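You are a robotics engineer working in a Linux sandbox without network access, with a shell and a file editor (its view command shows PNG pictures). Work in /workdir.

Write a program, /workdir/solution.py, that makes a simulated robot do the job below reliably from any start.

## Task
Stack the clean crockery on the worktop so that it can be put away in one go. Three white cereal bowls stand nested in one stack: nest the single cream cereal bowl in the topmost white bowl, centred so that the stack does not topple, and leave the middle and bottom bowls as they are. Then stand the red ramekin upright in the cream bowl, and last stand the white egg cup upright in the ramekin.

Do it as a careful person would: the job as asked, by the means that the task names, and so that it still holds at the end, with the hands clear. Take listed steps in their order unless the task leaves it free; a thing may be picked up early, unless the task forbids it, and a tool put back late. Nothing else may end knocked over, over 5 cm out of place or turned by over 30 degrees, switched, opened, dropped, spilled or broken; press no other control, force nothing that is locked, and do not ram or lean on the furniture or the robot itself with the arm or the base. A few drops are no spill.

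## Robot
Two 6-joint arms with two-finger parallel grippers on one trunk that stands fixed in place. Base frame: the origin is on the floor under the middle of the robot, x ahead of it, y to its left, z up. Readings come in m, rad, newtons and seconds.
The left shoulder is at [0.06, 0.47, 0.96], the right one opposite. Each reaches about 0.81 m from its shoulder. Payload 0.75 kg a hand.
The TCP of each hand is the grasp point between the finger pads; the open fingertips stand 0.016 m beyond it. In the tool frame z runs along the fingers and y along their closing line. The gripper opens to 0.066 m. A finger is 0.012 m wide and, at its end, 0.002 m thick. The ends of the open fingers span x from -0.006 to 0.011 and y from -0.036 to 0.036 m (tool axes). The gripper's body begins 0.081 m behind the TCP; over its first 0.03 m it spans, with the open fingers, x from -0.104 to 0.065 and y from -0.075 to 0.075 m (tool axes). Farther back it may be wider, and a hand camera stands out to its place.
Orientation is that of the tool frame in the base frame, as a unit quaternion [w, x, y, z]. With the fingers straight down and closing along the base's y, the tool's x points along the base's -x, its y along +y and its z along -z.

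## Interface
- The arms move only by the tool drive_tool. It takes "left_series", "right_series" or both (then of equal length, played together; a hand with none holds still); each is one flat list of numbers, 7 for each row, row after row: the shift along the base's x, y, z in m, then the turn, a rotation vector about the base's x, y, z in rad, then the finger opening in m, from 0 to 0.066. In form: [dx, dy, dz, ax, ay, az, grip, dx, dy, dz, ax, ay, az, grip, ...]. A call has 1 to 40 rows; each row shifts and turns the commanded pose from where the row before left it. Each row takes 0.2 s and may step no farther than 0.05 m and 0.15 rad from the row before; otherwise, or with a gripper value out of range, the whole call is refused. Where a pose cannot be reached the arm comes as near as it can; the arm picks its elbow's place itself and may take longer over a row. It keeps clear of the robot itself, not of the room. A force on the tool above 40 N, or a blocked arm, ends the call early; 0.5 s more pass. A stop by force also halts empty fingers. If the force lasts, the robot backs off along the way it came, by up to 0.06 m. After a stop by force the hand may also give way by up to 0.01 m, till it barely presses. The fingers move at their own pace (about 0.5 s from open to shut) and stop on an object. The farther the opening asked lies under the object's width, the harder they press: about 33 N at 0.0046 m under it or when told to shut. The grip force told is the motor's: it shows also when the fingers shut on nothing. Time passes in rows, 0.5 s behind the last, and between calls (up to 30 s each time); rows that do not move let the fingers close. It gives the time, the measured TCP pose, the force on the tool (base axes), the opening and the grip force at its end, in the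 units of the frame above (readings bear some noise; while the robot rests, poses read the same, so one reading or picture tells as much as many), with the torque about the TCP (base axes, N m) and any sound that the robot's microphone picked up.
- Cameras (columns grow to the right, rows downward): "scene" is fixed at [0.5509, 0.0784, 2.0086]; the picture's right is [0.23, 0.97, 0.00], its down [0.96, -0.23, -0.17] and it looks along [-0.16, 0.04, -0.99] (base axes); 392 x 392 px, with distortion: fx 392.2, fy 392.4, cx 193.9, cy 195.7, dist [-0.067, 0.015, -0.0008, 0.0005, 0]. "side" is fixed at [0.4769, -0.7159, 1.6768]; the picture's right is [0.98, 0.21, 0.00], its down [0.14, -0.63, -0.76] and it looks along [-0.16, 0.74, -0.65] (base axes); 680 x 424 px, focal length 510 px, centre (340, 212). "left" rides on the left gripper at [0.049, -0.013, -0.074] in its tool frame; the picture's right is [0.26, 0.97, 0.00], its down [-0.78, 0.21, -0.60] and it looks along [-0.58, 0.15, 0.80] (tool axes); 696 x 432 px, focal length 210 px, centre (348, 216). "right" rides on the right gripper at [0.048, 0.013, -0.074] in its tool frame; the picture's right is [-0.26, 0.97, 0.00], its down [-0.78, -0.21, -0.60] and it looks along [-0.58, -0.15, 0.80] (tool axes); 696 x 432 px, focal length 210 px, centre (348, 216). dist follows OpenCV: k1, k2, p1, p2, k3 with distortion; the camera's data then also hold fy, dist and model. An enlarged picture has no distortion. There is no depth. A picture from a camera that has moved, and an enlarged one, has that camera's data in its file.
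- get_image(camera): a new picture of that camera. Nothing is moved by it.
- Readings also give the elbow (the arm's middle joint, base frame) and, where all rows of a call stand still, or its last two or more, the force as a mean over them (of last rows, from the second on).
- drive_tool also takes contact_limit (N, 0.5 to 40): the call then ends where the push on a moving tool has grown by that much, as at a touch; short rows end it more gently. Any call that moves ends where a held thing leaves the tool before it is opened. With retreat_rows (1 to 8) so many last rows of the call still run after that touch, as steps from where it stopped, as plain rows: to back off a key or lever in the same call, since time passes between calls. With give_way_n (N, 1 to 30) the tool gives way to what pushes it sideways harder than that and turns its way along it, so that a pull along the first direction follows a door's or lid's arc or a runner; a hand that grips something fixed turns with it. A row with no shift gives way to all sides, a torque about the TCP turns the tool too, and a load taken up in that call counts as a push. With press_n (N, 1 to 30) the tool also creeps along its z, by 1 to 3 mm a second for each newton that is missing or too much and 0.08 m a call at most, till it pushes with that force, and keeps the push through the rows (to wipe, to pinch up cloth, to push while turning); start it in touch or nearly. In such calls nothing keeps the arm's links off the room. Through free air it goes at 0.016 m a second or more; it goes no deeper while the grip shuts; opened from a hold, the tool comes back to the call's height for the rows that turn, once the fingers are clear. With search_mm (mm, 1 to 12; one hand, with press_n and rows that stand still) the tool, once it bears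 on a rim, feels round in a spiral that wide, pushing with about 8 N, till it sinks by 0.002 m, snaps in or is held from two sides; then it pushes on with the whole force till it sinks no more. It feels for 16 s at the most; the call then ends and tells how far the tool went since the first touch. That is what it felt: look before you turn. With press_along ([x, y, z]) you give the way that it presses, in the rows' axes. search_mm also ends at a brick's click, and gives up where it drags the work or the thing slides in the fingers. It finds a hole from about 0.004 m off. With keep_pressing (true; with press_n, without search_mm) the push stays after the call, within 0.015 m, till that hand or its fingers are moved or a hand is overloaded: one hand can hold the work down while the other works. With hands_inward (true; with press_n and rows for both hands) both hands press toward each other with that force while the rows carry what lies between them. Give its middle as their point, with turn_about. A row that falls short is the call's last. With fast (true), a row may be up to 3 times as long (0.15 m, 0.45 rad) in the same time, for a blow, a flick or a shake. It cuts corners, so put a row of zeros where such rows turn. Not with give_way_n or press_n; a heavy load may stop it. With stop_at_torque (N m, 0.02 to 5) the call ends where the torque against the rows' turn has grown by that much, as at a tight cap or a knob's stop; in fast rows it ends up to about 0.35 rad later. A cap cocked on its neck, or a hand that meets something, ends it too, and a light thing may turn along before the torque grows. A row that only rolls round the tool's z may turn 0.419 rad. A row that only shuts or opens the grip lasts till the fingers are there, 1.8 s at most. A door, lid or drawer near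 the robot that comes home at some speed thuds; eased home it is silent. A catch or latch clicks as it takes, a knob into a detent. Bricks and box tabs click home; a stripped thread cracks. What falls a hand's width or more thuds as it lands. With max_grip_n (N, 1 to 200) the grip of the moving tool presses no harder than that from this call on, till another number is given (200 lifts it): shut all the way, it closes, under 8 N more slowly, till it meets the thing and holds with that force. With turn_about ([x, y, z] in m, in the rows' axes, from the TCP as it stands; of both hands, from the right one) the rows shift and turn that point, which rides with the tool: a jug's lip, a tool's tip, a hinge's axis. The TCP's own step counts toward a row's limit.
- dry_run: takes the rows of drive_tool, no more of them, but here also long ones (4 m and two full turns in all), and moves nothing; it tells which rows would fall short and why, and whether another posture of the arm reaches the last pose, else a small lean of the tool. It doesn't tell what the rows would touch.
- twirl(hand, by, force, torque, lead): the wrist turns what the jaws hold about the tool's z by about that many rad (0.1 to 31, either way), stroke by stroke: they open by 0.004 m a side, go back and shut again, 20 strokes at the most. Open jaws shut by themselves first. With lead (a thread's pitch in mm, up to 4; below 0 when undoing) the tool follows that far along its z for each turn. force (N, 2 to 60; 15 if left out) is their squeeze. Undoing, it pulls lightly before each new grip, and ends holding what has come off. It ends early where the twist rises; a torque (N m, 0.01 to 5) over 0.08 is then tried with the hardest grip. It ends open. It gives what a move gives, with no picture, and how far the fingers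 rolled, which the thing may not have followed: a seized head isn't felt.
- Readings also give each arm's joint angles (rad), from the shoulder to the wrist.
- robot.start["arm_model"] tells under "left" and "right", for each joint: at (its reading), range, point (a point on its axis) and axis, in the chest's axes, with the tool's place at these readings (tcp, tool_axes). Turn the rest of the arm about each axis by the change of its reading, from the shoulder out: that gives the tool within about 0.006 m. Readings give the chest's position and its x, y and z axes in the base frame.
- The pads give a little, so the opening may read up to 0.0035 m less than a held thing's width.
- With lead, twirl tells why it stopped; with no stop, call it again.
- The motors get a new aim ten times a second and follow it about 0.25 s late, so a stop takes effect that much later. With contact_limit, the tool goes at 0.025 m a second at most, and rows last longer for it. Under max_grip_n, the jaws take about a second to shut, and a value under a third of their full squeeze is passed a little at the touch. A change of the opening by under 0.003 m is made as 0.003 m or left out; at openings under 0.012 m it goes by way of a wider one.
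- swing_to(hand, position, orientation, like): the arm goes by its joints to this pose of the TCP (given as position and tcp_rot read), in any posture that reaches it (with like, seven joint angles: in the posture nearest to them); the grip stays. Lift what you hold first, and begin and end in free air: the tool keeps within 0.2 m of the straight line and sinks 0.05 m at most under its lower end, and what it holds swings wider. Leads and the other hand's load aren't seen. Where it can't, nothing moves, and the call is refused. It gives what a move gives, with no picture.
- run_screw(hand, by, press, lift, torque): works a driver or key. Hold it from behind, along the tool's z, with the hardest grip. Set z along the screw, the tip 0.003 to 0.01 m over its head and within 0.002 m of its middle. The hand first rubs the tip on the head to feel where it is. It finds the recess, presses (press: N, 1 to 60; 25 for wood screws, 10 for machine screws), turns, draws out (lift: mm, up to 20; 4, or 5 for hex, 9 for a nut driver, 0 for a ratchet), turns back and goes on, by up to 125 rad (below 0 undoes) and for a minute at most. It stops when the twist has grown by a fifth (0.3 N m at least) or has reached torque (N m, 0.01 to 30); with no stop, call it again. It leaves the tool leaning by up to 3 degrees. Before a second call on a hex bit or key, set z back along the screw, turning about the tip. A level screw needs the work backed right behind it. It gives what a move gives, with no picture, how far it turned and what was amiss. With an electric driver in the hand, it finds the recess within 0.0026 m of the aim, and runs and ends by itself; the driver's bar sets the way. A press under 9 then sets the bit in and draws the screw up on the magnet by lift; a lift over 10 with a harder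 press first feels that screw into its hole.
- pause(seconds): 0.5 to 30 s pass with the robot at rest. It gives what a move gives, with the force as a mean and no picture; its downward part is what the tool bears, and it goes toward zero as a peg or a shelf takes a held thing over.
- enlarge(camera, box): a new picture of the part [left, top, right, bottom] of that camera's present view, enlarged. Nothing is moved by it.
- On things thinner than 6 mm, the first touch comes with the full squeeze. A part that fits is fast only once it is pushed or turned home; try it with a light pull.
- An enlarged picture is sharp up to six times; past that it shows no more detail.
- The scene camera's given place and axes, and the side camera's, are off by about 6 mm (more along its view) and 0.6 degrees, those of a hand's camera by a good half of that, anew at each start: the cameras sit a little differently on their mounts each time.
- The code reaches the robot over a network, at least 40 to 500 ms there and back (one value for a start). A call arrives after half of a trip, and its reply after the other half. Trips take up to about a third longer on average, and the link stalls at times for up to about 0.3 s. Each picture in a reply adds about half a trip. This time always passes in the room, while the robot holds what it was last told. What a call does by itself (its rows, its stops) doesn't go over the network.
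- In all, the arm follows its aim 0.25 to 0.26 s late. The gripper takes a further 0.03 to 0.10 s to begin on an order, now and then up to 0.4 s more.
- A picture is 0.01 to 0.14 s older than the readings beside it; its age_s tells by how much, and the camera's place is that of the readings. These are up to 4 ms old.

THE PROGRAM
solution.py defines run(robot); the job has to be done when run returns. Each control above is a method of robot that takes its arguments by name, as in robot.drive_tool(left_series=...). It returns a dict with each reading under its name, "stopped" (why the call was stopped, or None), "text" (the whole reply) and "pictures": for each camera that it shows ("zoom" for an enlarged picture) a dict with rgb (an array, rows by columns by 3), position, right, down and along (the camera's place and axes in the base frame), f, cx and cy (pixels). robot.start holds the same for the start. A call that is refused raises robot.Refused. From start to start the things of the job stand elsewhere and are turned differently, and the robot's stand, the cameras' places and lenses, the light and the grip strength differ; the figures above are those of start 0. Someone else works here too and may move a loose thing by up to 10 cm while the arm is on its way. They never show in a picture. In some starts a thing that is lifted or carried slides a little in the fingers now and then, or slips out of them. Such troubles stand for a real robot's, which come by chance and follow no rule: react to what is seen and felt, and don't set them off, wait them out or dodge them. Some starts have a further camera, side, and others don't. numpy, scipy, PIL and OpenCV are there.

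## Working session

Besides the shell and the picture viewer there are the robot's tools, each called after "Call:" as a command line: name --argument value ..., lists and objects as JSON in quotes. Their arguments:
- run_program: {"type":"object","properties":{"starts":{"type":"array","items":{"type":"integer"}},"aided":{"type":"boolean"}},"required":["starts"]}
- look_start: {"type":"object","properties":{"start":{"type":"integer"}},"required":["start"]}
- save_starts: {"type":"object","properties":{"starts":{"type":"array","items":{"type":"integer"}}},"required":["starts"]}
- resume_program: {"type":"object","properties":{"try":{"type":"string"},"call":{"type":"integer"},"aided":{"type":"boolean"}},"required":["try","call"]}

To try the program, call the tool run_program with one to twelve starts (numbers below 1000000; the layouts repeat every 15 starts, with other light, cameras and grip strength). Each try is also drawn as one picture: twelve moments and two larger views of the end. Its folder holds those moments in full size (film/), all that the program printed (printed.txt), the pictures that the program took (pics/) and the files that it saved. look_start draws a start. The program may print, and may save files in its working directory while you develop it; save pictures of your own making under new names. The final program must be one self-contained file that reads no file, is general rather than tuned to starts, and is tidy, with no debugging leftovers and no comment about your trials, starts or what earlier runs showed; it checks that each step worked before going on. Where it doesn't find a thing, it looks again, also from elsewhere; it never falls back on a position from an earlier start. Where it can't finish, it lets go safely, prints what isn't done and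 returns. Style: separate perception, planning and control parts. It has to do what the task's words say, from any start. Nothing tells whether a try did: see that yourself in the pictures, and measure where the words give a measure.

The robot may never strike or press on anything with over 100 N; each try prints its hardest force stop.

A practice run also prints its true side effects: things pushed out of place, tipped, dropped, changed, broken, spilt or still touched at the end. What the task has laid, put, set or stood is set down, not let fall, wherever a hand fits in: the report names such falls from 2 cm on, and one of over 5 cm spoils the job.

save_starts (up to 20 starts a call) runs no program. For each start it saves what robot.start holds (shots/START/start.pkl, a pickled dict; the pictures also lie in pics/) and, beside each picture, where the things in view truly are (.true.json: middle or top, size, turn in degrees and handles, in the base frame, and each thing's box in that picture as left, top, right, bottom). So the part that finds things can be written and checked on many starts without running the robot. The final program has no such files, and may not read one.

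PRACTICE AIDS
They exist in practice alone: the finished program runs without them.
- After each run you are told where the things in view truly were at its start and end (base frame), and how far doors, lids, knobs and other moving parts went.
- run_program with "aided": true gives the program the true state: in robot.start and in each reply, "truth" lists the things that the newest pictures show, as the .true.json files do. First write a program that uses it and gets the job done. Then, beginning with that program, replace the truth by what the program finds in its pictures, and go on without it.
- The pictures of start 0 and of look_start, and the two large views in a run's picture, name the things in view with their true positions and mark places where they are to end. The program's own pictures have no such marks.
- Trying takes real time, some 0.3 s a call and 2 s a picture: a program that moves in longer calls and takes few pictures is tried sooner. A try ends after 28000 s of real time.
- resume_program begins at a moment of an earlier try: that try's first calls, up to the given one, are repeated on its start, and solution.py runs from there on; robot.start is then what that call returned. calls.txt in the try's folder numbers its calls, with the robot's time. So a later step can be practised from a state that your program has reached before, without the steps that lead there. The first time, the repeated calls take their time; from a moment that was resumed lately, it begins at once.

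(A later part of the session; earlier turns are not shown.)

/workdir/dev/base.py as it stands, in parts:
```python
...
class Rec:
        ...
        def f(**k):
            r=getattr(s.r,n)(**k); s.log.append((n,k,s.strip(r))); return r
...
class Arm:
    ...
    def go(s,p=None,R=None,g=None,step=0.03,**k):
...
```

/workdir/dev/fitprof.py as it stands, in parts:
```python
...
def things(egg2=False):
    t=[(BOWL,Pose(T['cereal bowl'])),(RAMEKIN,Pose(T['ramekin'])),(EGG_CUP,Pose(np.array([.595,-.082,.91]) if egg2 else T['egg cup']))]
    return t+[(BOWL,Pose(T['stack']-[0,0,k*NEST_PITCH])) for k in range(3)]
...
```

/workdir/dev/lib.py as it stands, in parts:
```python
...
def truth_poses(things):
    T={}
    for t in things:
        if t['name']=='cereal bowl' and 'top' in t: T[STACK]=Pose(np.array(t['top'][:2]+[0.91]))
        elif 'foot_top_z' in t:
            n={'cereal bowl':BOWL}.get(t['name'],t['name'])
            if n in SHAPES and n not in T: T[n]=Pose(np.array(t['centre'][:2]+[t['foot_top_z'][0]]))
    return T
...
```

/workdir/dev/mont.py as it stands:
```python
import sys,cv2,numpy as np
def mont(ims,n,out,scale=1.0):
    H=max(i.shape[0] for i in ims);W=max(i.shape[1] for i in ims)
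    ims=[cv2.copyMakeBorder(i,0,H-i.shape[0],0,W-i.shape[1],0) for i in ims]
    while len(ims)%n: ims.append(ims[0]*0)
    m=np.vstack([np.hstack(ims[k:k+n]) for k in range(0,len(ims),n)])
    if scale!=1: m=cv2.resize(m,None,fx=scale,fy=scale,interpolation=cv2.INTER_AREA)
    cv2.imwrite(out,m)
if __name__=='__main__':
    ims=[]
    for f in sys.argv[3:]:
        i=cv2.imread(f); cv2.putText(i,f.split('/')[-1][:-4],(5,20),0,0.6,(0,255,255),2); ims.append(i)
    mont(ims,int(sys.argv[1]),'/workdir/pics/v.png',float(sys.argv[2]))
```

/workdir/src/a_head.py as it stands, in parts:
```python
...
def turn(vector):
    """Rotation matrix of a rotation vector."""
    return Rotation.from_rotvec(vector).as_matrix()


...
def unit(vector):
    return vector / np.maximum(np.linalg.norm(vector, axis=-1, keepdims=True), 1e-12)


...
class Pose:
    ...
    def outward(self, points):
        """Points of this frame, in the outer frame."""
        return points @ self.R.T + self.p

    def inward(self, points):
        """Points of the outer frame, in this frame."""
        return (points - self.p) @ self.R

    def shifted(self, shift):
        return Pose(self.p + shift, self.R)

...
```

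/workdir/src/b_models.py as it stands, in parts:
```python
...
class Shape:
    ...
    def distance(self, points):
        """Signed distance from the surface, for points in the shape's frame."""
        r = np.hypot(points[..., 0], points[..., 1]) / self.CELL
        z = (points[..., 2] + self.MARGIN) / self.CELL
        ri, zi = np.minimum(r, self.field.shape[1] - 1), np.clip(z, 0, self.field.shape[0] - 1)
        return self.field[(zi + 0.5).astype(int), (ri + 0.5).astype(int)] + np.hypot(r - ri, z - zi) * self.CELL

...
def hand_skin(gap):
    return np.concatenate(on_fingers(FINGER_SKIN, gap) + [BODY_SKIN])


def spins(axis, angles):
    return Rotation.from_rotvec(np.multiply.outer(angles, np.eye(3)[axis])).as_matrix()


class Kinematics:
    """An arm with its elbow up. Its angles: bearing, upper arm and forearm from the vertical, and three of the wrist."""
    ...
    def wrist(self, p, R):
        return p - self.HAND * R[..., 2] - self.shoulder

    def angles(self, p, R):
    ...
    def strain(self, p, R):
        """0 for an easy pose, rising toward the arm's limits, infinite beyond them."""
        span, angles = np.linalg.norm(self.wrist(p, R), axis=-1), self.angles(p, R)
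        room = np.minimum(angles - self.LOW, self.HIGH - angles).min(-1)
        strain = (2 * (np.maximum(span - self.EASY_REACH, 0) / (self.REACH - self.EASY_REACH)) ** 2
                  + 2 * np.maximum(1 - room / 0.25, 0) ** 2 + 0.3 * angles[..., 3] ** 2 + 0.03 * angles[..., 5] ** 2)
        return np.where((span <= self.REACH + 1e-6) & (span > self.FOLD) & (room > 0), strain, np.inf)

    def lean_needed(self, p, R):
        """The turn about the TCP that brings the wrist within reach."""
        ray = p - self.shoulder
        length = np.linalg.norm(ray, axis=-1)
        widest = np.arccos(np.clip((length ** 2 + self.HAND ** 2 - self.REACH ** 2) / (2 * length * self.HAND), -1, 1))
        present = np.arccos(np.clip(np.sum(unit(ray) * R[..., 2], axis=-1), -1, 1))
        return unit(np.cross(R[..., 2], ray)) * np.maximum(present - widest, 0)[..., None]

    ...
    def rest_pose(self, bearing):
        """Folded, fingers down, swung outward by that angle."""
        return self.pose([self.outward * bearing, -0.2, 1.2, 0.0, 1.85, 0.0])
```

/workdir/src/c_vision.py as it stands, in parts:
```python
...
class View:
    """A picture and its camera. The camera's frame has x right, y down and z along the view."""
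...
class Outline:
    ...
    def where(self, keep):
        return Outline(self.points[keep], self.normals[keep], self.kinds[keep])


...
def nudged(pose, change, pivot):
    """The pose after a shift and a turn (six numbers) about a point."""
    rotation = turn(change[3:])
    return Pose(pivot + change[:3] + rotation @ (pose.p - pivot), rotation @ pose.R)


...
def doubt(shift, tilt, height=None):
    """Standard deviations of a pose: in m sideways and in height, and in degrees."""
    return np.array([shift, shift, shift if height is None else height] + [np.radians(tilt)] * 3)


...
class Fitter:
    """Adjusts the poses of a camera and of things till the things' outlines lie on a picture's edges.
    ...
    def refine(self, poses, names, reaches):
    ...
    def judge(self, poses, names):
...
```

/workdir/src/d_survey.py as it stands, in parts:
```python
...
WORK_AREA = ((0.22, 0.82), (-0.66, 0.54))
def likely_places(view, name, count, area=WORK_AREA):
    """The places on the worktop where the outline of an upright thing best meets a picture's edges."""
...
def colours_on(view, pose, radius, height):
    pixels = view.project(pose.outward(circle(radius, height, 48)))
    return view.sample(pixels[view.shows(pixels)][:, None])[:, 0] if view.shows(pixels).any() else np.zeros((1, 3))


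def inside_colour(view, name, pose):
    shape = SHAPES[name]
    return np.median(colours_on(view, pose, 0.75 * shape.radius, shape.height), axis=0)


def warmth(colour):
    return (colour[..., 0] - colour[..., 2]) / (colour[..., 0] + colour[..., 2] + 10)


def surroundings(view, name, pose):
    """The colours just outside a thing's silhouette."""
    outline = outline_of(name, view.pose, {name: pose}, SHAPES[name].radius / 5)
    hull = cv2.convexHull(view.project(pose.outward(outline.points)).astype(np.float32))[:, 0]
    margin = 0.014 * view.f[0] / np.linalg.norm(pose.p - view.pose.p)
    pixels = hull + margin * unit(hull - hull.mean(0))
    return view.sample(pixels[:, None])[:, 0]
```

```bash
cd /workdir; cat > src/e_plan.py <<'E'
# ---------------------------------------------------------------- planning

NEAR, HOVER = 0.035, 0.085
YAWS = spins(2, np.radians(np.arange(0, 360, 10)))
SEAT_HEIGHT = {STACK: 3 * NEST_PITCH, BOWL: 0.0125, RAMEKIN: 0.0075}


def seat_on(name, pose):
    """Where the foot of the next thing comes to stand."""
    return Pose(pose.outward(SEAT_HEIGHT[name] * UP), pose.R)


@dataclass(frozen=True)
class Grasp:
    """The tool's pose in a thing's frame, and the way by which the fingers come and go."""
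    tool: Pose
    way: np.ndarray
    opening: float
    release: float
    droop: np.ndarray
    cost: float

    def turned(self, R):
        return replace(self, tool=Pose(np.zeros(3), R) @ self.tool, way=R @ self.way, droop=R @ self.droop)

    def at(self, place, distance=0.0):
        return self.tool.shifted(place + distance * self.way)

    def loaded(self):
        """The tool's pose in the thing's frame once the thing hangs in the fingers."""
        return nudged(self.tool, np.r_[0, 0, 0, -self.droop], self.tool.outward(FINGER_TIP))


def tool_at(tip, closing, pointing):
    R = np.column_stack([np.cross(closing, pointing), closing, pointing])
    return Pose(tip - R @ FINGER_TIP, R)


def rim_grasps(shape, depths, droop):
    """Pinches of the wall, with the fingers skewed along it by various angles."""
    top = np.argmax(shape.line[:, 1])

    def mid_wall(height):
        faces = (shape.line[:top], shape.line[:top:-1])
        return np.array([np.mean([np.interp(height, f[:, 1], f[:, 0]) for f in faces]), 0, height])

    along = np.array([0.0, 1.0, 0.0])
    for depth, sign, skew in itertools.product(depths, (1, -1), np.radians(np.arange(-50, 51, 10))):
        tip = mid_wall(shape.height - depth)
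        way = unit(mid_wall(shape.height - 0.004) - tip)
        tool = tool_at(tip + 0.3 * depth * np.tan(skew) * along, sign * np.cross(along, way),
                       np.sin(skew) * along - np.cos(skew) * way)
        yield Grasp(tool, way, 0.034, 0.014, -droop * along, 2.5 * skew ** 2 + 250 * (max(depths) - depth))


def cup_grasps(shape, depth):
    """Grasps across the cup, with the fingers leaning by various angles."""
    for lean in np.radians(np.arange(-55, 56, 5)):
        tip = np.array([0.006 * np.sin(lean), 0, shape.height - depth * (0.4 + 0.6 * np.cos(lean))])
        tool = tool_at(tip, np.array([0.0, 1.0, 0.0]), np.array([np.sin(lean), 0, -np.cos(lean)]))
        yield Grasp(tool, UP, OPEN, 0.06, np.zeros(3), 1.2 * lean ** 2)


GRASPS = {
    BOWL: list(rim_grasps(SHAPES[BOWL], [0.018, 0.015], np.radians(5))),
    RAMEKIN: list(rim_grasps(SHAPES[RAMEKIN], [0.02, 0.017, 0.014, 0.011], np.radians(5))),
    EGG_CUP: list(cup_grasps(SHAPES[EGG_CUP], 0.02)),
}


def clearance(points, things):
    """Distance of each point from the worktop and the things."""
    room = points[..., 2] - WORKTOP
    for name, pose in things.items():
        room = np.minimum(room, SHAPES[name].distance(pose.inward(points)))
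    return room


def crowding(room, least, ample):
    """0 with ample room, rising to 4 with the least that will do, infinite below that."""
    share = np.min((room - least) / (ample - least), axis=-1)
    return np.where(share >= 0, 4 * np.maximum(1 - share, 0) ** 2, np.inf)


def view_cost(name, tool, mount):
    """A camera that looks flat over the rim sees little of it."""
    ray = tool.outward(mount.p) - SHAPES[name].height * UP
    return 1.5 * max(0.0, 1 - np.arcsin(unit(ray)[2]) / np.radians(35))


def reach_costs(arm, tool, place, lifts):
    """For each yaw of a tool pose about a place: the strain there, and the lean needed at those lifts above it."""
    p, R = arm.as_read_many(place + YAWS @ tool.p, YAWS @ tool.R)
    cost = arm.kinematics.strain(p, R)
    for lift, allowed in lifts:
        lean = arm.kinematics.lean_needed(p + YAWS @ lift, R)
        cost += 0.3 * arm.kinematics.strain(p + YAWS @ lift, turn(lean) @ R) + (np.linalg.norm(lean, axis=1) / allowed) ** 2
    return cost


def pick_costs(arm, name, grasp, things):
    """The cost of taking a thing by a grasp at each yaw."""
    place, others = things[name].p, {n: p for n, p in things.items() if n != name}
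    cost = reach_costs(arm, grasp.tool, place, [(NEAR * grasp.way, 0.1), (HOVER * grasp.way, 0.4)])
    able = np.isfinite(cost)
    if able.any():
        points = place + grasp.tool.outward(hand_skin(grasp.opening)[::2]) @ np.swapaxes(YAWS[able], 1, 2)
        unknown = np.maximum(place[0] + SHAPES[name].radius + 0.03 - points[..., 0], points[..., 2] - WORKTOP - 0.1)
        room = np.minimum(clearance(points, others), np.maximum(unknown, 0.012))
        cost[able] += crowding(np.minimum(room, np.maximum(points[..., 2] - WORKTOP, 0) * 2), 0.008, 0.03)
    return cost


def place_costs(arm, tool, way, release, seat, pile):
    """The cost of setting a thing on a seat at each yaw, with the tool at that pose in the thing's frame."""
    skin = hand_skin(release)
    back = FINGER_TIP[2] - skin[:, 2]
    room = clearance(seat.p + tool.outward(skin), pile)
    tight = crowding(room, 0.04 * back, 0.005 + 0.1 * back)
    return tight + reach_costs(arm, tool, seat.p, [(NEAR * UP, 0.15), (HOVER * UP, 0.3)])


@dataclass(frozen=True)
class Plan:
    cost: float
    arm: object = None
    grasp: Grasp = None
    end_grasp: Grasp = None


def plan_transfer(arms, name, things, seat, shunned=()):
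    """The cheapest arm and grasp to take a thing from where it stands and set it on a seat."""
    others = {n: p for n, p in things.items() if n != name}
    best = Plan(np.inf)
    for arm, grasp in itertools.product(arms, sorted(GRASPS[name], key=lambda g: g.cost)):
        cost = grasp.cost + view_cost(name, grasp.tool, arm.mount)
        if cost >= best.cost:
            continue
        placing = place_costs(arm, grasp.loaded(), grasp.way, grasp.release, seat, others)
        if cost + placing.min() >= best.cost:
            continue
        picking = pick_costs(arm, name, grasp, things)
        rolls = [arm.kinematics.angles(p + YAWS @ grasp.tool.p, YAWS @ grasp.tool.R)[:, 5] for p in (things[name].p, seat.p)]
        present = arm.kinematics.angles(arm.read.p, arm.read.R)[5]
        total = (cost + (picking + 0.05 * np.abs(rolls[0] - present))[:, None] + placing
                 + 0.1 * np.abs(rolls[0][:, None] - rolls[1]))
        start, end = np.unravel_index(np.argmin(total), total.shape)
        if total[start, end] < best.cost:
            best = Plan(total[start, end], arm, grasp.turned(YAWS[start]), grasp.turned(YAWS[end]))
    return best


E
cat > dev/t7.py <<'E'
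from lib import *
np.set_printoptions(precision=2)
class A:
    def __init__(s,h): s.side=h; s.kinematics=Kinematics(h); s.read=s.kinematics.rest_pose(0); s.mount=Pose(np.array([.049,-.013*s.kinematics.outward,-.074]))
    def as_read_many(s,p,R): return p,R
arms=[A('left'),A('right')]
for i in range(15):
    T=truth_poses(json.load(open(f'/workdir/shots/{i}/pics/000_scene.true.json'))['things'])
    below=STACK
    for n in (BOWL,RAMEKIN,EGG_CUP):
        t0=time.time(); seat=seat_on(below,T[below]); P=plan_transfer(arms,n,T,seat)
        if P.arm:
            g=P.grasp; K=P.arm.kinematics; a=g.at(T[n].p); b=P.end_grasp.loaded().shifted(seat.p)
            tip=g.tool.outward(FINGER_TIP)
            sk=hand_skin(g.release); room=clearance(b.outward(sk),{k:v for k,v in T.items() if k!=n})
            rp=clearance(a.outward(hand_skin(g.opening)),{k:v for k,v in T.items() if k!=n})
            print(i,n[:5],P.arm.side[0],'cost %.1f depth %.0f skew %+.0f'%(P.cost,(SHAPES[n].height-tip[2])*1e3,np.degrees(np.arcsin(-g.tool.R[:,0]@g.way))),'span %.3f %.3f'%tuple(np.linalg.norm(K.wrist(x.p,x.R)) for x in(a,b)),K.angles(a.p,a.R)[3:],K.angles(b.p,b.R)[3:],'room %.0f %.0f'%(rp.min()*1e3,room.min()*1e3),'%.1fs'%(time.time()-t0))
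        else: print(i,n,'none')
        T[n]=seat; below=n
E
cd dev; python3 t7.py
```

```text
0 cream l cost 0.3 depth 18 skew +0 span 0.405 0.507 [-0.17  1.06 -0.9 ] [-0.13  1.25 -1.16] room 45 5 0.0s
0 ramek r cost 6.7 depth 11 skew +10 span 0.428 0.575 [-0.02  1.05  0.63] [-0.08  1.51  1.16] room 32 4 0.2s
0 egg c r cost 1.8 depth 16 skew -45 span 0.463 0.507 [-0.57  0.5  -2.37] [-0.38  0.76 -2.59] room 37 8 0.1s
1 cream r cost 1.9 depth 18 skew +20 span 0.548 0.416 [-0.02  1.06 -0.61] [-0.17  0.98 -0.43] room 30 3 0.1s
1 ramek r cost 3.0 depth 14 skew +0 span 0.319 0.492 [0.07 1.15 0.62] [0.14 1.45 0.59] room 30 4 0.1s
1 egg c r cost 1.5 depth 18 skew -30 span 0.443 0.449 [0.27 0.75 2.61] [0.34 1.06 2.43] room 23 8 0.1s
2 cream r cost 2.6 depth 15 skew -30 span 0.555 0.395 [-0.44  1.1  -1.77] [-0.39  0.88 -1.84] room 27 6 0.1s
2 ramek r cost 3.1 depth 14 skew -0 span 0.453 0.498 [0.08 1.24 0.51] [0.11 1.43 0.86] room 30 4 0.1s
2 egg c r cost 1.9 depth 17 skew -40 span 0.510 0.443 [0.57 0.81 2.19] [0.59 0.97 2.11] room 34 8 0.1s
3 cream bowl none
3 ramek r cost 7.3 depth 11 skew +10 span 0.377 0.581 [-0.    1.   -0.54] [ 0.08  1.54 -1.14] room 32 4 0.2s
3 egg c r cost 1.8 depth 16 skew -45 span 0.485 0.512 [0.5  0.52 2.45] [0.36 0.77 2.62] room 37 8 0.0s
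4 cream l cost 1.4 depth 18 skew -0 span 0.395 0.553 [-0.18  1.06 -0.86] [ 0.01  1.33 -1.62] room 45 5 0.1s
4 ramek r cost 3.1 depth 14 skew -0 span 0.326 0.503 [-0.08  1.16 -0.53] [-0.08  1.41 -1.07] room 30 4 0.2s
4 egg c r cost 0.3 depth 19 skew +20 span 0.476 0.508 [-0.11  0.99  0.32] [-0.03  1.25  0.07] room 41 8 0.1s
5 cream l cost 1.3 depth 18 skew -0 span 0.466 0.552 [-0.19  1.15 -0.75] [-0.05  1.33 -1.42] room 45 5 0.0s
5 ramek r cost 5.2 depth 14 skew -0 span 0.373 0.567 [0.07 1.16 0.62] [-0.    1.55  1.57] room 30 4 0.2s
5 egg c r cost 1.6 depth 17 skew +40 span 0.522 0.508 [ 0.01  0.65 -0.02] [-0.01  0.82  0.01] room 42 8 0.1s
6 cream r cost 1.5 depth 18 skew -0 span 0.555 0.422 [-0.04  1.28  1.71] [0.06 1.14 1.4 ] room 8 5 0.1s
6 ramek r cost 3.0 depth 14 skew +0 span 0.353 0.498 [0.08 1.15 0.54] [0.14 1.46 0.62] room 30 4 0.1s
6 egg c r cost 0.2 depth 20 skew +15 span 0.433 0.504 [-0.    1.01  0.01] [-0.02  1.34  0.08] room 36 8 0.0s
7 cream l cost 0.3 depth 18 skew +0 span 0.434 0.503 [-0.16  1.08 -0.94] [-0.14  1.24 -1.15] room 45 5 0.0s
7 ramek r cost 7.2 depth 11 skew +10 span 0.377 0.580 [0.01 1.   0.5 ] [-0.08  1.53  1.16] room 32 4 0.2s
7 egg c r cost 4.5 depth 16 skew -45 span 0.518 0.520 [0.64 0.71 2.19] [0.5  0.86 2.39] room 5 8 0.1s
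8 cream l cost 0.2 depth 18 skew +0 span 0.466 0.479 [-0.2   1.16 -0.7 ] [-0.27  1.3  -0.68] room 45 5 0.0s
8 ramek r cost 9.1 depth 11 skew +20 span 0.346 0.575 [-0.04  0.8   0.41] [-0.16  1.38  0.95] room 31 1 0.2s
8 egg c r cost 2.2 depth 16 skew -45 span 0.438 0.532 [-0.64  0.47 -2.27] [-0.46  0.87 -2.46] room 18 8 0.1s
9 cream r cost 0.5 depth 18 skew +0 span 0.545 0.374 [0.03 1.25 1.47] [0.08 1.15 1.33] room 42 5 0.0s
9 ramek r cost 3.0 depth 14 skew +0 span 0.336 0.488 [ 0.09  1.2  -0.05] [ 0.17  1.57 -0.16] room 30 4 0.2s
9 egg c r cost 1.2 depth 20 skew +5 span 0.538 0.483 [-0.04  1.41  0.47] [-0.03  1.51  0.41] room 27 8 0.1s
10 cream l cost 3.6 depth 15 skew -40 span 0.513 0.552 [0.64 1.68 0.69] [0.31 0.87 2.2 ] room 31 5 0.1s
10 ramek r cost 3.1 depth 14 skew -0 span 0.371 0.496 [0.08 1.16 0.54] [0.08 1.4  1.05] room 30 4 0.1s
10 egg c r cost 0.2 depth 19 skew +20 span 0.478 0.501 [ 0.01  0.98 -0.02] [ 0.03  1.24 -0.1 ] room 41 8 0.1s
11 cream l cost 3.6 depth 15 skew -40 span 0.441 0.551 [-0.44  0.52 -2.14] [-0.35  0.88 -2.13] room 39 5 0.1s
11 ramekin none
11 egg c r cost 2.6 depth 16 skew -50 span 0.484 0.535 [-0.96  1.07 -1.48] [-0.37  0.7  -2.65] room 26 9 0.1s
12 cream l cost 0.6 depth 18 skew +0 span 0.381 0.525 [-0.17  1.05 -0.87] [-0.04  1.25 -1.46] room 45 5 0.0s
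12 ramek r cost 4.6 depth 14 skew +0 span 0.382 0.560 [-0.08  1.17 -0.49] [-0.02  1.53 -1.48] room 30 4 0.2s
12 egg c r cost 1.3 depth 18 skew +35 span 0.484 0.519 [-0.01  0.67  0.02] [-0.06  0.95  0.11] room 41 8 0.1s
13 cream r cost 4.0 depth 15 skew +40 span 0.558 0.369 [ 0.2   0.75 -0.67] [-0.11  0.58 -0.34] room 33 5 0.1s
13 ramek r cost 3.0 depth 14 skew -0 span 0.365 0.494 [0.08 1.16 0.47] [0.14 1.45 0.6 ] room 30 4 0.1s
13 egg c r cost 0.1 depth 20 skew +15 span 0.493 0.499 [-0.04  1.11  0.16] [-0.02  1.33  0.06] room 39 8 0.0s
14 cream l cost 3.1 depth 15 skew -40 span 0.418 0.536 [0.49 0.49 2.07] [0.38 0.84 2.09] room 39 5 0.1s
14 ramek r cost 3.0 depth 14 skew +0 span 0.417 0.496 [0.08 1.21 0.38] [0.15 1.47 0.52] room 30 4 0.1s
14 egg c r cost 0.3 depth 19 skew +20 span 0.526 0.481 [-0.09  1.09  0.27] [-0.07  1.21  0.2 ] room 41 8 0.0s
```

```bash
cd /workdir; python3 - <<'E'
import pickle,json
for f in ('runs/002_start0','runs/003_start5'):
    L=pickle.load(open(f+'/log.pkl','rb'))
    print(set(str(r.get('stopped')) for n,k,r in L), set(x for n,k,r in L for x in r))
print(json.dumps(L[0][2]['truth'],indent=0).replace('\n',' ')[:2500])
E
ls runs/003_start5; head -c 1500 runs/003_start5/calls.txt; grep -h "go" runs/003_start5/printed.txt | sed 's/ F .*//' | tail -30
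```

```text
calls.txt
film
film.png
log.pkl
pics
printed.txt
solution.py
1 0.1 s enlarge
2 0.2 s enlarge
3 0.3 s enlarge
4 0.5 s enlarge
5 2.7 s drive_tool
6 3.6 s drive_tool
7 4.6 s drive_tool
8 4.7 s get_image
9 5.7 s drive_tool
10 6.7 s drive_tool
11 6.8 s get_image
12 8.0 s drive_tool
13 9.0 s drive_tool
14 9.0 s get_image
15 10.2 s drive_tool
16 11.2 s drive_tool
17 11.3 s get_image
18 12.5 s drive_tool
19 13.5 s drive_tool
20 13.6 s get_image
21 14.8 s drive_tool
22 15.7 s drive_tool
23 15.8 s get_image
24 17.0 s drive_tool
25 18.0 s drive_tool
26 18.1 s get_image
27 19.3 s drive_tool
28 20.3 s drive_tool
29 20.4 s get_image
30 21.6 s drive_tool
31 23.0 s drive_tool
32 25.8 s drive_tool
33 25.9 s enlarge
34 28.1 s drive_tool
35 28.1 s enlarge
36 30.4 s drive_tool
37 30.4 s enlarge
38 32.6 s drive_tool
39 32.7 s enlarge
40 33.9 s drive_tool
41 37.1 s drive_tool
42 37.2 s get_image
43 38.8 s drive_tool
44 38.9 s get_image
45 42.6 s drive_tool
46 42.7 s get_image
47 48.9 s drive_tool
48 49.0 s get_image
49 52.4 s drive_tool
50 52.5 s get_image
51 54.3 s drive_tool
52 54.3 s get_image
53 58.0 s drive_tool
54 58.0 s get_image
55 64.3 s drive_tool
56 64.4 s get_image
57 67.4 s drive_tool
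58 67.5 s get_image
59 69.1 s drive_tool
60 69.2 s get_image
61 72.8 s drive_tool
62 72.9 s get_image
63 79.1 s drive_tool
64 79.2 s get_image
65 83.4 s drive_tool
66 86.3 s drive_tool
67 86.4 s get_image
68 88.0 s drive_tool
69 88.1 s get_image
70 91.7 s drive_tool
71 91.8 s get_image
72 98.0 s drive_tool
73 98.1 s get_image
74 102.2 s drive_tool
75 102.3 s get_ileft go [0.3   0.47  1.158] err mm [0.  0.4 0.2] deg [0. 0. 0.] None
left go [0.3   0.47  1.158] err mm [0.  0.4 0.2] deg [0. 0. 0.] None
right go [ 0.36 -0.3   1.1 ] err mm [-0.6 -0.1  0.2] deg [-0.1 -0.  -0.3] None
left go [0.3   0.47  1.158] err mm [0.  0.  0.2] deg [-0.1 -0.  -0.1] None
right go [ 0.42 -0.25  1.1 ] err mm [-1.  -3.  -2.6] deg [-0.1  0.8 -0.3] None
right go [ 0.42 -0.25  1.1 ] err mm [ 0.  -0.5 -2.6] deg [0.1 0.4 0. ] None
right go [ 0.42 -0.25  1.1 ] err mm [ 0.4 -0.7 -2.8] deg [-0.3  0.1  0.1] None
right go [ 0.42 -0.25  1.1 ] err mm [-0.7 -1.1 -2.4] deg [-0.7  0.4  0.2] None
right go [ 0.42 -0.25  1.1 ] err mm [-0.7 -1.3 -1.9] deg [-0.9  0.3  0.2] None
right go [ 0.316 -0.291  1.03 ] err mm [ 1.4  1.2 -3.7] deg [-0.7  0.7 -0.2] None
right go [ 0.316 -0.291  1.03 ] err mm [ 0.5  0.2 -3.4] deg [-0.6  0.7 -0.1] None
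right go [ 0.316 -0.291  1.03 ] err mm [-3.2  0.  -0.6] deg [-1.2 -0.2  0.2] None
right go [ 0.316 -0.291  1.03 ] err mm [-2.9 -0.5 -0.7] deg [0.1 1.  0.6] None
right go [ 0.606 -0.161  1.04 ] err mm [-23.3  -7.5 -14.7] deg [-2.4 -0.1  6.8] None
right go [ 0.606 -0.161  1.04 ] err mm [-24.1  -8.7 -34.8] deg [-5.4  0.6  5.4] None
right go [ 0.606 -0.161  1.04 ] err mm [-23.3  -8.   -6.6] deg [-3.8 -1.   6.6] None
right go [ 0.606 -0.161  1.04 ] err mm [-22.2  -9.   -7.2] deg [-2.1  0.1  6.7] None
right go [ 0.372 -0.092  1.129] err mm [-17.7  -4.7 -16.3] deg [-2.3 -0.9  6.8] None
right go [ 0.372 -0.092  1.129] err mm [-18.7  -5.8 -15.2] deg [-4.2 -2.8  5.2] None
right go [ 0.372 -0.092  1.129] err mm [-23.1  -9.6  -3.8] deg [-3.1 -2.4  6.5] None
right go [ 0.372 -0.092  1.129] err mm [-22.7  -9.   -4.2] deg [-1.8 -0.9  7. ] None
right go [ 0.3  -0.35  1.18] err mm [-17.2  -6.3  -2.9] deg [-2.  -1.5  7. ] None
left go [0.416 0.208 1.03 ] err mm [-2.9  4.1 -1. ] deg [0.2 0.5 0.3] None
left go [0.416 0.208 1.03 ] err mm [  1.1  -0.2 -11. ] deg [1. 1. 0.] None
left go [0.416 0.208 1.03 ] err mm [-2.9  3.  -3.2] deg [0.2 1.4 0.2] None
left go [0.416 0.208 1.03 ] err mm [-2.5  1.5 -3.9] deg [0.9 0.3 0.1] None
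left go [0.376 0.035 1.129] err mm [-1.   0.7 -3.9] deg [0.2 0.5 0.5] None
left go [0.376 0.035 1.129] err mm [  2.8  -3.8 -18.7] deg [1.6 1.2 0.3] None
left go [0.376 0.035 1.129] err mm [ 0.3  1.2 -2.8] deg [0.4 1.1 0. ] None
left go [0.376 0.035 1.129] err mm [-0.6  0.6 -3.7] deg [1.2 0.3 0.4] NoneTraceback (most recent call last):
  File "<stdin>", line 4, in <module>
  File "<stdin>", line 4, in <genexpr>
ValueError: not enough values to unpack (expected 3, got 2)
```

```bash
cd /workdir; python3 - <<'E'
import pickle,json
L=pickle.load(open('runs/003_start5/log.pkl','rb'))
print(set(str(r.get('stopped')) for n,k,r in L), set(x for n,k,r in L for x in r))
for t in L[0][2]['truth']:
    if any(w in t['name'] for w in ('bowl','ramekin','egg cup')): print(t)
print([t['name'] for t in L[0][2]['truth']])
E
```

```text
{'None'} {'chest position', 'right_wrist_torque', 'right_tcp_rot', 'left_elbow', 'right_finger_force', 'left_position', 'left_mean force', '4.20 times; it has an f, cx and cy of its own', 'left_tcp_rot', 'right_elbow', '5.17 times; it has an f, cx and cy of its own', 'pictures', 'chest axes', 'arm_model', 'right_ft_force', 'stopped', 'time', 'left_finger_force', "left joints allow a turn about the tool's z of", 'right_joint angles', 'right_position', 'left_finger_gap', 'taken', 'left_ft_force', "right joints allow a turn about the tool's z of", '5.51 times; it has an f, cx and cy of its own', '2.09 times; it has an f, cx and cy of its own', 'left_wrist_torque', 'left_joint angles', 'right_finger_gap', '3.69 times; it has an f, cx and cy of its own', 'right hand out of reach, approached as far as the arm can', 'right_mean force', 'truth'}
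{'name': 'cereal bowl', 'centre': [0.472, 0.166, 0.944], 'size': [0.15, 0.148, 0.068], 'yaw': 4.0, 'tilt': 0, 'foot_top_z': [0.91, 0.978]}
{'name': 'cereal bowl', 'top': [0.423, -0.03, 0.967], 'size': [0.054, 0.054], 'yaw': -90.0}
{'name': 'ramekin', 'centre': [0.349, -0.268, 0.933], 'size': [0.09, 0.088, 0.046], 'yaw': 63.0, 'tilt': 0, 'foot_top_z': [0.91, 0.956]}
{'name': 'bowl', 'top': [0.472, 0.166, 0.918], 'size': [0.054, 0.054], 'yaw': 4.0}
{'name': 'egg cup', 'centre': [0.606, -0.161, 0.941], 'size': [0.05, 0.05, 0.062], 'yaw': 97.0, 'tilt': 0, 'foot_top_z': [0.91, 0.972]}
{'name': 'ramekin', 'top': [0.349, -0.268, 0.918], 'size': [0.058, 0.058], 'yaw': 63.0}
['cereal bowl', 'cereal bowl', 'ramekin', 'bowl', 'egg cup', 'ramekin', 'right hotplate lid']
```

```bash
cd /workdir; cat >> src/d_survey.py <<'E'


def fit_standing(view, name, pose, others, reaches):
    """Fits an upright thing on the worktop to a fixed camera's picture."""
    fitter = Fitter(view, {CAMERA: view.pose, **others, name: pose}, {CAMERA: doubt(1e-4, 0.01), name: doubt(0.01, 0.2, 0.002)})
    fit = fitter.judge(fitter.refine(fitter.beliefs, [name], reaches), [name])
    return Pose(np.r_[fit.poses[name].p[:2], pose.p[2]]), fit.support[name]


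def looks_like(view, name, pose):
    """Whether the colours at a fitted place suit the thing: white or cream against the neutral worktop, or a red wall."""
    inside, around = inside_colour(view, name, pose), np.median(surroundings(view, name, pose), axis=0)
    if name == RAMEKIN:
        wall = np.concatenate([colours_on(view, pose, SHAPES[name].radius - 0.001, z) for z in (0.043, 0.03, 0.015)])
        return np.mean(wall[:, 0] > 1.45 * wall[:, 1] + 5) > 0.15
    if name == EGG_CUP:
        return abs(warmth(inside) - warmth(around)) < 0.08 and warmth(around) < 0.24
    return inside.mean() > 1.2 * around.mean()


def find_things(view, names, known, area=WORK_AREA):
    """Finds the named things upright on the worktop, away from the known ones. Gives their poses and support."""
    found = {}
    for name in sorted(names, key=lambda n: -SHAPES[n].radius):
        taken = {**known, **{n: pose for n, (pose, _) in found.items()}}
        options = []
        for place in likely_places(view, name, 10 if name == EGG_CUP else 4, area):
            if any(np.linalg.norm((place.p - pose.p)[:2]) < SHAPES[name].radius + SHAPES[n].radius - 0.015
                   for n, pose in taken.items()):
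                continue
            scale = view.f[0] / np.linalg.norm(place.p - view.pose.p) / 350
            pose, support = fit_standing(view, name, place, taken, np.maximum(np.array([3.0, 2.0, 1.0]) * scale, 2))
            if support > LEAST_SUPPORT[name] and looks_like(view, name, pose):
                options.append((pose, support))
        options.sort(key=lambda option: -option[1])
        if name == STACK and BOWL in names:
            options = sorted(options[:2], key=lambda option: warmth(inside_colour(view, name, option[0])))
        if options:
            found[name] = options[0]
    return found


E
sed -i 's/^WORK_AREA = .*/&\nLEAST_SUPPORT = {STACK: 0.5, BOWL: 0.65, RAMEKIN: 0.5, EGG_CUP: 0.8}/' src/d_survey.py
cat > dev/t8.py <<'E'
from lib import *
cam=sys.argv[1]
for i in range(40):
    s=pickle.load(open(f'/workdir/shots/{i}/start.pkl','rb')); v=View(s['pictures'][cam])
    T=truth_poses(json.load(open(f'/workdir/shots/{i}/pics/000_scene.true.json'))['things']); t0=time.time()
    F=find_things(v,list(SHAPES),{})
    print(i,' '.join(f'{n[:5]} '+(f'{np.linalg.norm(F[n][0].p-T[n].p)*1e3:3.0f} {F[n][1]:.2f}' if n in F else '--- ----') for n in SHAPES),'%.1f'%(time.time()-t0))
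E
cd dev; python3 t8.py scene > /tmp/a & python3 t8.py side > /tmp/b; wait; paste /tmp/a /tmp/b
```

```text
0 white   9 0.99 cream  11 1.00 ramek  11 0.70 egg c  12 0.97 2.7	0 white   4 0.96 cream   7 0.97 ramek   6 0.90 egg c   4 0.99 2.7
1 white   7 0.88 cream   9 0.93 ramek --- ---- egg c   6 1.00 2.5	1 white   6 0.97 cream   6 0.98 ramek   4 0.76 egg c   5 0.99 2.8
2 white  13 0.83 cream  16 0.92 ramek  14 0.76 egg c  12 0.97 2.7	2 white   8 0.92 cream   9 0.98 ramek   8 0.84 egg c   8 0.99 2.5
3 white  12 0.89 cream  12 0.98 ramek  12 0.89 egg c  12 0.98 2.8	3 white  12 0.96 cream  16 0.99 ramek  10 0.86 egg c  11 0.99 2.3
4 white   5 0.80 cream   3 0.99 ramek --- ---- egg c   7 0.99 2.7	4 white   7 0.96 cream   7 0.92 ramek  12 0.82 egg c  10 0.98 2.7
5 white  18 0.87 cream  20 0.99 ramek  21 0.91 egg c  19 0.96 2.4	5 white  14 0.70 cream  24 0.71 ramek  14 0.71 egg c   9 0.98 2.5
6 white  12 0.86 cream  13 0.93 ramek  14 0.93 egg c  13 0.93 2.5	6 white   8 0.81 cream  13 0.88 ramek   5 0.88 egg c   5 0.98 2.5
7 white  11 0.92 cream  10 1.00 ramek  10 0.78 egg c   9 0.98 2.7	7 white   2 0.96 cream   2 0.94 ramek   1 0.91 egg c   2 1.00 2.7
8 white  19 0.92 cream  15 1.00 ramek  17 0.75 egg c  18 0.98 2.8	8 white   7 0.95 cream   9 0.99 ramek   8 0.87 egg c   8 0.99 3.1
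9 white   8 0.92 cream   7 0.98 ramek   7 0.86 egg c   8 0.98 2.5	9 white   4 0.92 cream   5 0.97 ramek   3 0.93 egg c   5 1.00 2.8
10 white   9 0.89 cream   9 0.97 ramek  11 1.00 egg c  11 0.96 2.4	10 white   4 0.96 cream   5 0.95 ramek   4 0.83 egg c   3 1.00 2.9
11 white   9 1.00 cream  12 0.97 ramek --- ---- egg c  11 0.95 2.7	11 white  10 0.76 cream  14 0.75 ramek   8 0.80 egg c   4 0.98 2.4
12 white  11 1.00 cream  11 0.98 ramek  13 0.89 egg c  13 0.99 2.2	12 white  15 0.94 cream  15 0.99 ramek  15 0.90 egg c  13 1.00 2.5
13 white   6 0.93 cream   5 0.97 ramek   6 0.82 egg c   5 0.94 2.7	13 white  10 0.94 cream  14 0.95 ramek  11 0.86 egg c  11 1.00 2.7
14 white  13 0.90 cream   9 1.00 ramek  12 0.88 egg c  10 0.98 2.9	14 white   8 0.97 cream   8 1.00 ramek   7 0.86 egg c   5 1.00 2.9
15 white   3 0.87 cream   5 0.84 ramek   1 0.99 egg c   3 0.99 2.8	15 white   3 0.98 cream   4 0.99 ramek   2 0.90 egg c   4 0.99 2.5
16 white  23 0.93 cream  21 1.00 ramek  26 0.89 egg c  22 0.97 2.5	16 white   1 0.96 cream   1 0.97 ramek   2 0.80 egg c   2 1.00 2.9
17 white  18 0.90 cream  17 0.98 ramek  20 0.67 egg c  22 0.89 2.8	17 white   3 0.94 cream   2 0.96 ramek   4 0.83 egg c   5 0.98 2.7
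18 white  19 0.89 cream  19 0.99 ramek  22 0.87 egg c  24 0.95 2.7	18 white   2 0.99 cream   4 0.95 ramek   6 0.94 egg c   3 0.98 2.7
19 white   5 0.87 cream   4 1.00 ramek  10 0.62 egg c   8 0.95 2.5	19 white   4 0.90 cream   4 0.92 ramek   4 0.74 egg c   3 0.98 2.9
20 white   3 0.90 cream   4 0.98 ramek   6 0.84 egg c   4 0.96 2.8	20 white 194 0.54 cream 209 0.67 ramek   7 0.94 egg c   7 0.99 2.6
21 white  11 0.78 cream  10 0.92 ramek  18 0.87 egg c  17 0.97 2.0	21 white   3 0.97 cream   2 0.97 ramek   2 0.85 egg c   2 0.97 2.7
22 white   5 0.91 cream   7 0.99 ramek   3 0.71 egg c   4 1.00 2.7	22 white   9 0.92 cream  15 0.86 ramek   7 0.93 egg c   8 0.99 2.3
23 white  10 0.93 cream  13 1.00 ramek   9 0.88 egg c   9 0.98 3.0	23 white   8 0.93 cream  11 0.98 ramek   7 0.93 egg c   8 1.00 2.4
24 white   4 0.93 cream   5 0.97 ramek   4 0.89 egg c   4 0.98 2.3	24 white   3 0.93 cream   2 0.85 ramek   5 0.83 egg c   5 0.96 3.1
25 white   7 0.93 cream   7 0.98 ramek   8 0.93 egg c   8 0.99 2.7	25 white   8 0.85 cream   2 0.90 ramek   8 0.78 egg c   6 1.00 2.8
26 white   8 0.98 cream  10 0.94 ramek --- ---- egg c   8 0.98 2.3	26 white   4 0.96 cream   5 0.98 ramek   6 0.89 egg c   6 0.98 2.8
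27 white  12 1.00 cream   9 1.00 ramek  13 0.73 egg c  11 0.94 2.4	27 white   5 0.95 cream   5 0.98 ramek   6 0.93 egg c   5 0.98 2.4
28 white  13 0.92 cream  11 1.00 ramek --- ---- egg c  13 0.97 2.5	28 white  15 0.83 cream  22 0.90 ramek  14 0.86 egg c  12 0.98 2.6
29 white  19 0.77 cream  17 0.83 ramek  25 0.77 egg c  26 1.00 2.6	29 white   2 0.92 cream   5 0.96 ramek   4 0.89 egg c   3 0.99 2.9
30 white   4 0.85 cream   7 0.95 ramek   4 0.94 egg c   4 1.00 2.6	30 white  12 0.77 cream   9 0.88 ramek  10 0.83 egg c   6 0.96 2.6
31 white   6 0.65 cream   8 0.75 ramek  15 0.82 egg c  11 0.87 2.3	31 white  13 0.97 cream  12 0.97 ramek  20 0.91 egg c  15 0.99 2.6
32 white  12 0.92 cream  11 1.00 ramek  12 0.88 egg c  12 1.00 2.8	32 white   6 0.85 cream   5 0.88 ramek   6 0.65 egg c   5 0.97 2.5
33 white   5 0.92 cream  10 0.98 ramek   4 0.73 egg c   3 0.98 2.7	33 white 285 0.55 cream --- ---- ramek  11 0.93 egg c  12 0.96 2.6
34 white  14 0.83 cream  14 0.79 ramek --- ---- egg c  12 0.91 2.6	34 white   4 0.96 cream   5 0.97 ramek   5 0.92 egg c   4 0.98 2.7
35 white   8 1.00 cream   8 1.00 ramek --- ---- egg c   7 1.00 3.1	35 white  13 0.96 cream  14 0.97 ramek  14 0.78 egg c  12 0.99 3.0
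36 white  12 0.85 cream   9 0.99 ramek  13 0.88 egg c  14 0.96 2.3	36 white  15 0.82 cream  18 0.80 ramek  13 0.80 egg c  10 0.94 2.7
37 white  15 0.92 cream  16 0.89 ramek --- ---- egg c  19 0.93 2.6	37 white   7 0.96 cream   8 0.99 ramek   6 0.79 egg c   6 1.00 2.4
38 white  13 0.88 cream  11 1.00 ramek  16 0.88 egg c  13 0.97 3.1	38 white   4 0.86 cream   2 0.87 ramek  13 0.89 egg c   9 0.98 2.8
39 white   6 0.89 cream   5 0.98 ramek   7 0.70 egg c   4 0.98 2.7	39 white   6 0.95 cream   6 0.99 ramek   9 0.81 egg c   6 1.00 2.7
```

```bash
cd /workdir; python3 - <<'E'
s=open('src/d_survey.py').read()
s=s.replace('''        wall = np.concatenate([colours_on(view, pose, SHAPES[name].radius - 0.001, z) for z in (0.043, 0.03, 0.015)])
        return np.mean(wall[:, 0] > 1.45 * wall[:, 1] + 5) > 0.15
''','''        wall = np.concatenate([colours_on(view, pose, SHAPES[name].radius - 0.001, z) for z in (0.043, 0.03, 0.015)])
        return np.percentile(redness(wall), 80) > redness(inside) + 0.1
''')
s=s.replace('''def surroundings''','''def redness(colour):
    return (colour[..., 0] - colour[..., 1]) / (colour[..., 0] + 10)


def surroundings''')
s=s.replace('''            found[name] = options[0]
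    return found
''','''            found[name] = options[0]
    if STACK in names and BOWL in names:
        warmths = [warmth(inside_colour(view, name, found[name][0])) for name in (STACK, BOWL) if name in found]
        if len(warmths) < 2 or warmths[1] < warmths[0] + 0.04:
            found = {name: entry for name, entry in found.items() if name not in (STACK, BOWL)}
    return found
''')
open('src/d_survey.py','w').write(s)
E
cd dev; python3 t8.py scene > /tmp/a & python3 t8.py side > /tmp/b; wait; paste /tmp/a /tmp/b | grep -e '---' -e ' [0-9][0-9][0-9] '
```

```text
20 white   3 0.90 cream   4 0.98 ramek   6 0.84 egg c   4 0.96 2.4	20 white --- ---- cream --- ---- ramek   7 0.94 egg c   7 0.99 2.9
33 white   5 0.92 cream  10 0.98 ramek   4 0.73 egg c   3 0.98 2.5	33 white --- ---- cream --- ---- ramek  11 0.93 egg c  12 0.96 2.6
34 white  14 0.83 cream  14 0.79 ramek --- ---- egg c  12 0.91 2.4	34 white   4 0.96 cream   5 0.97 ramek   5 0.92 egg c   4 0.98 3.0
```

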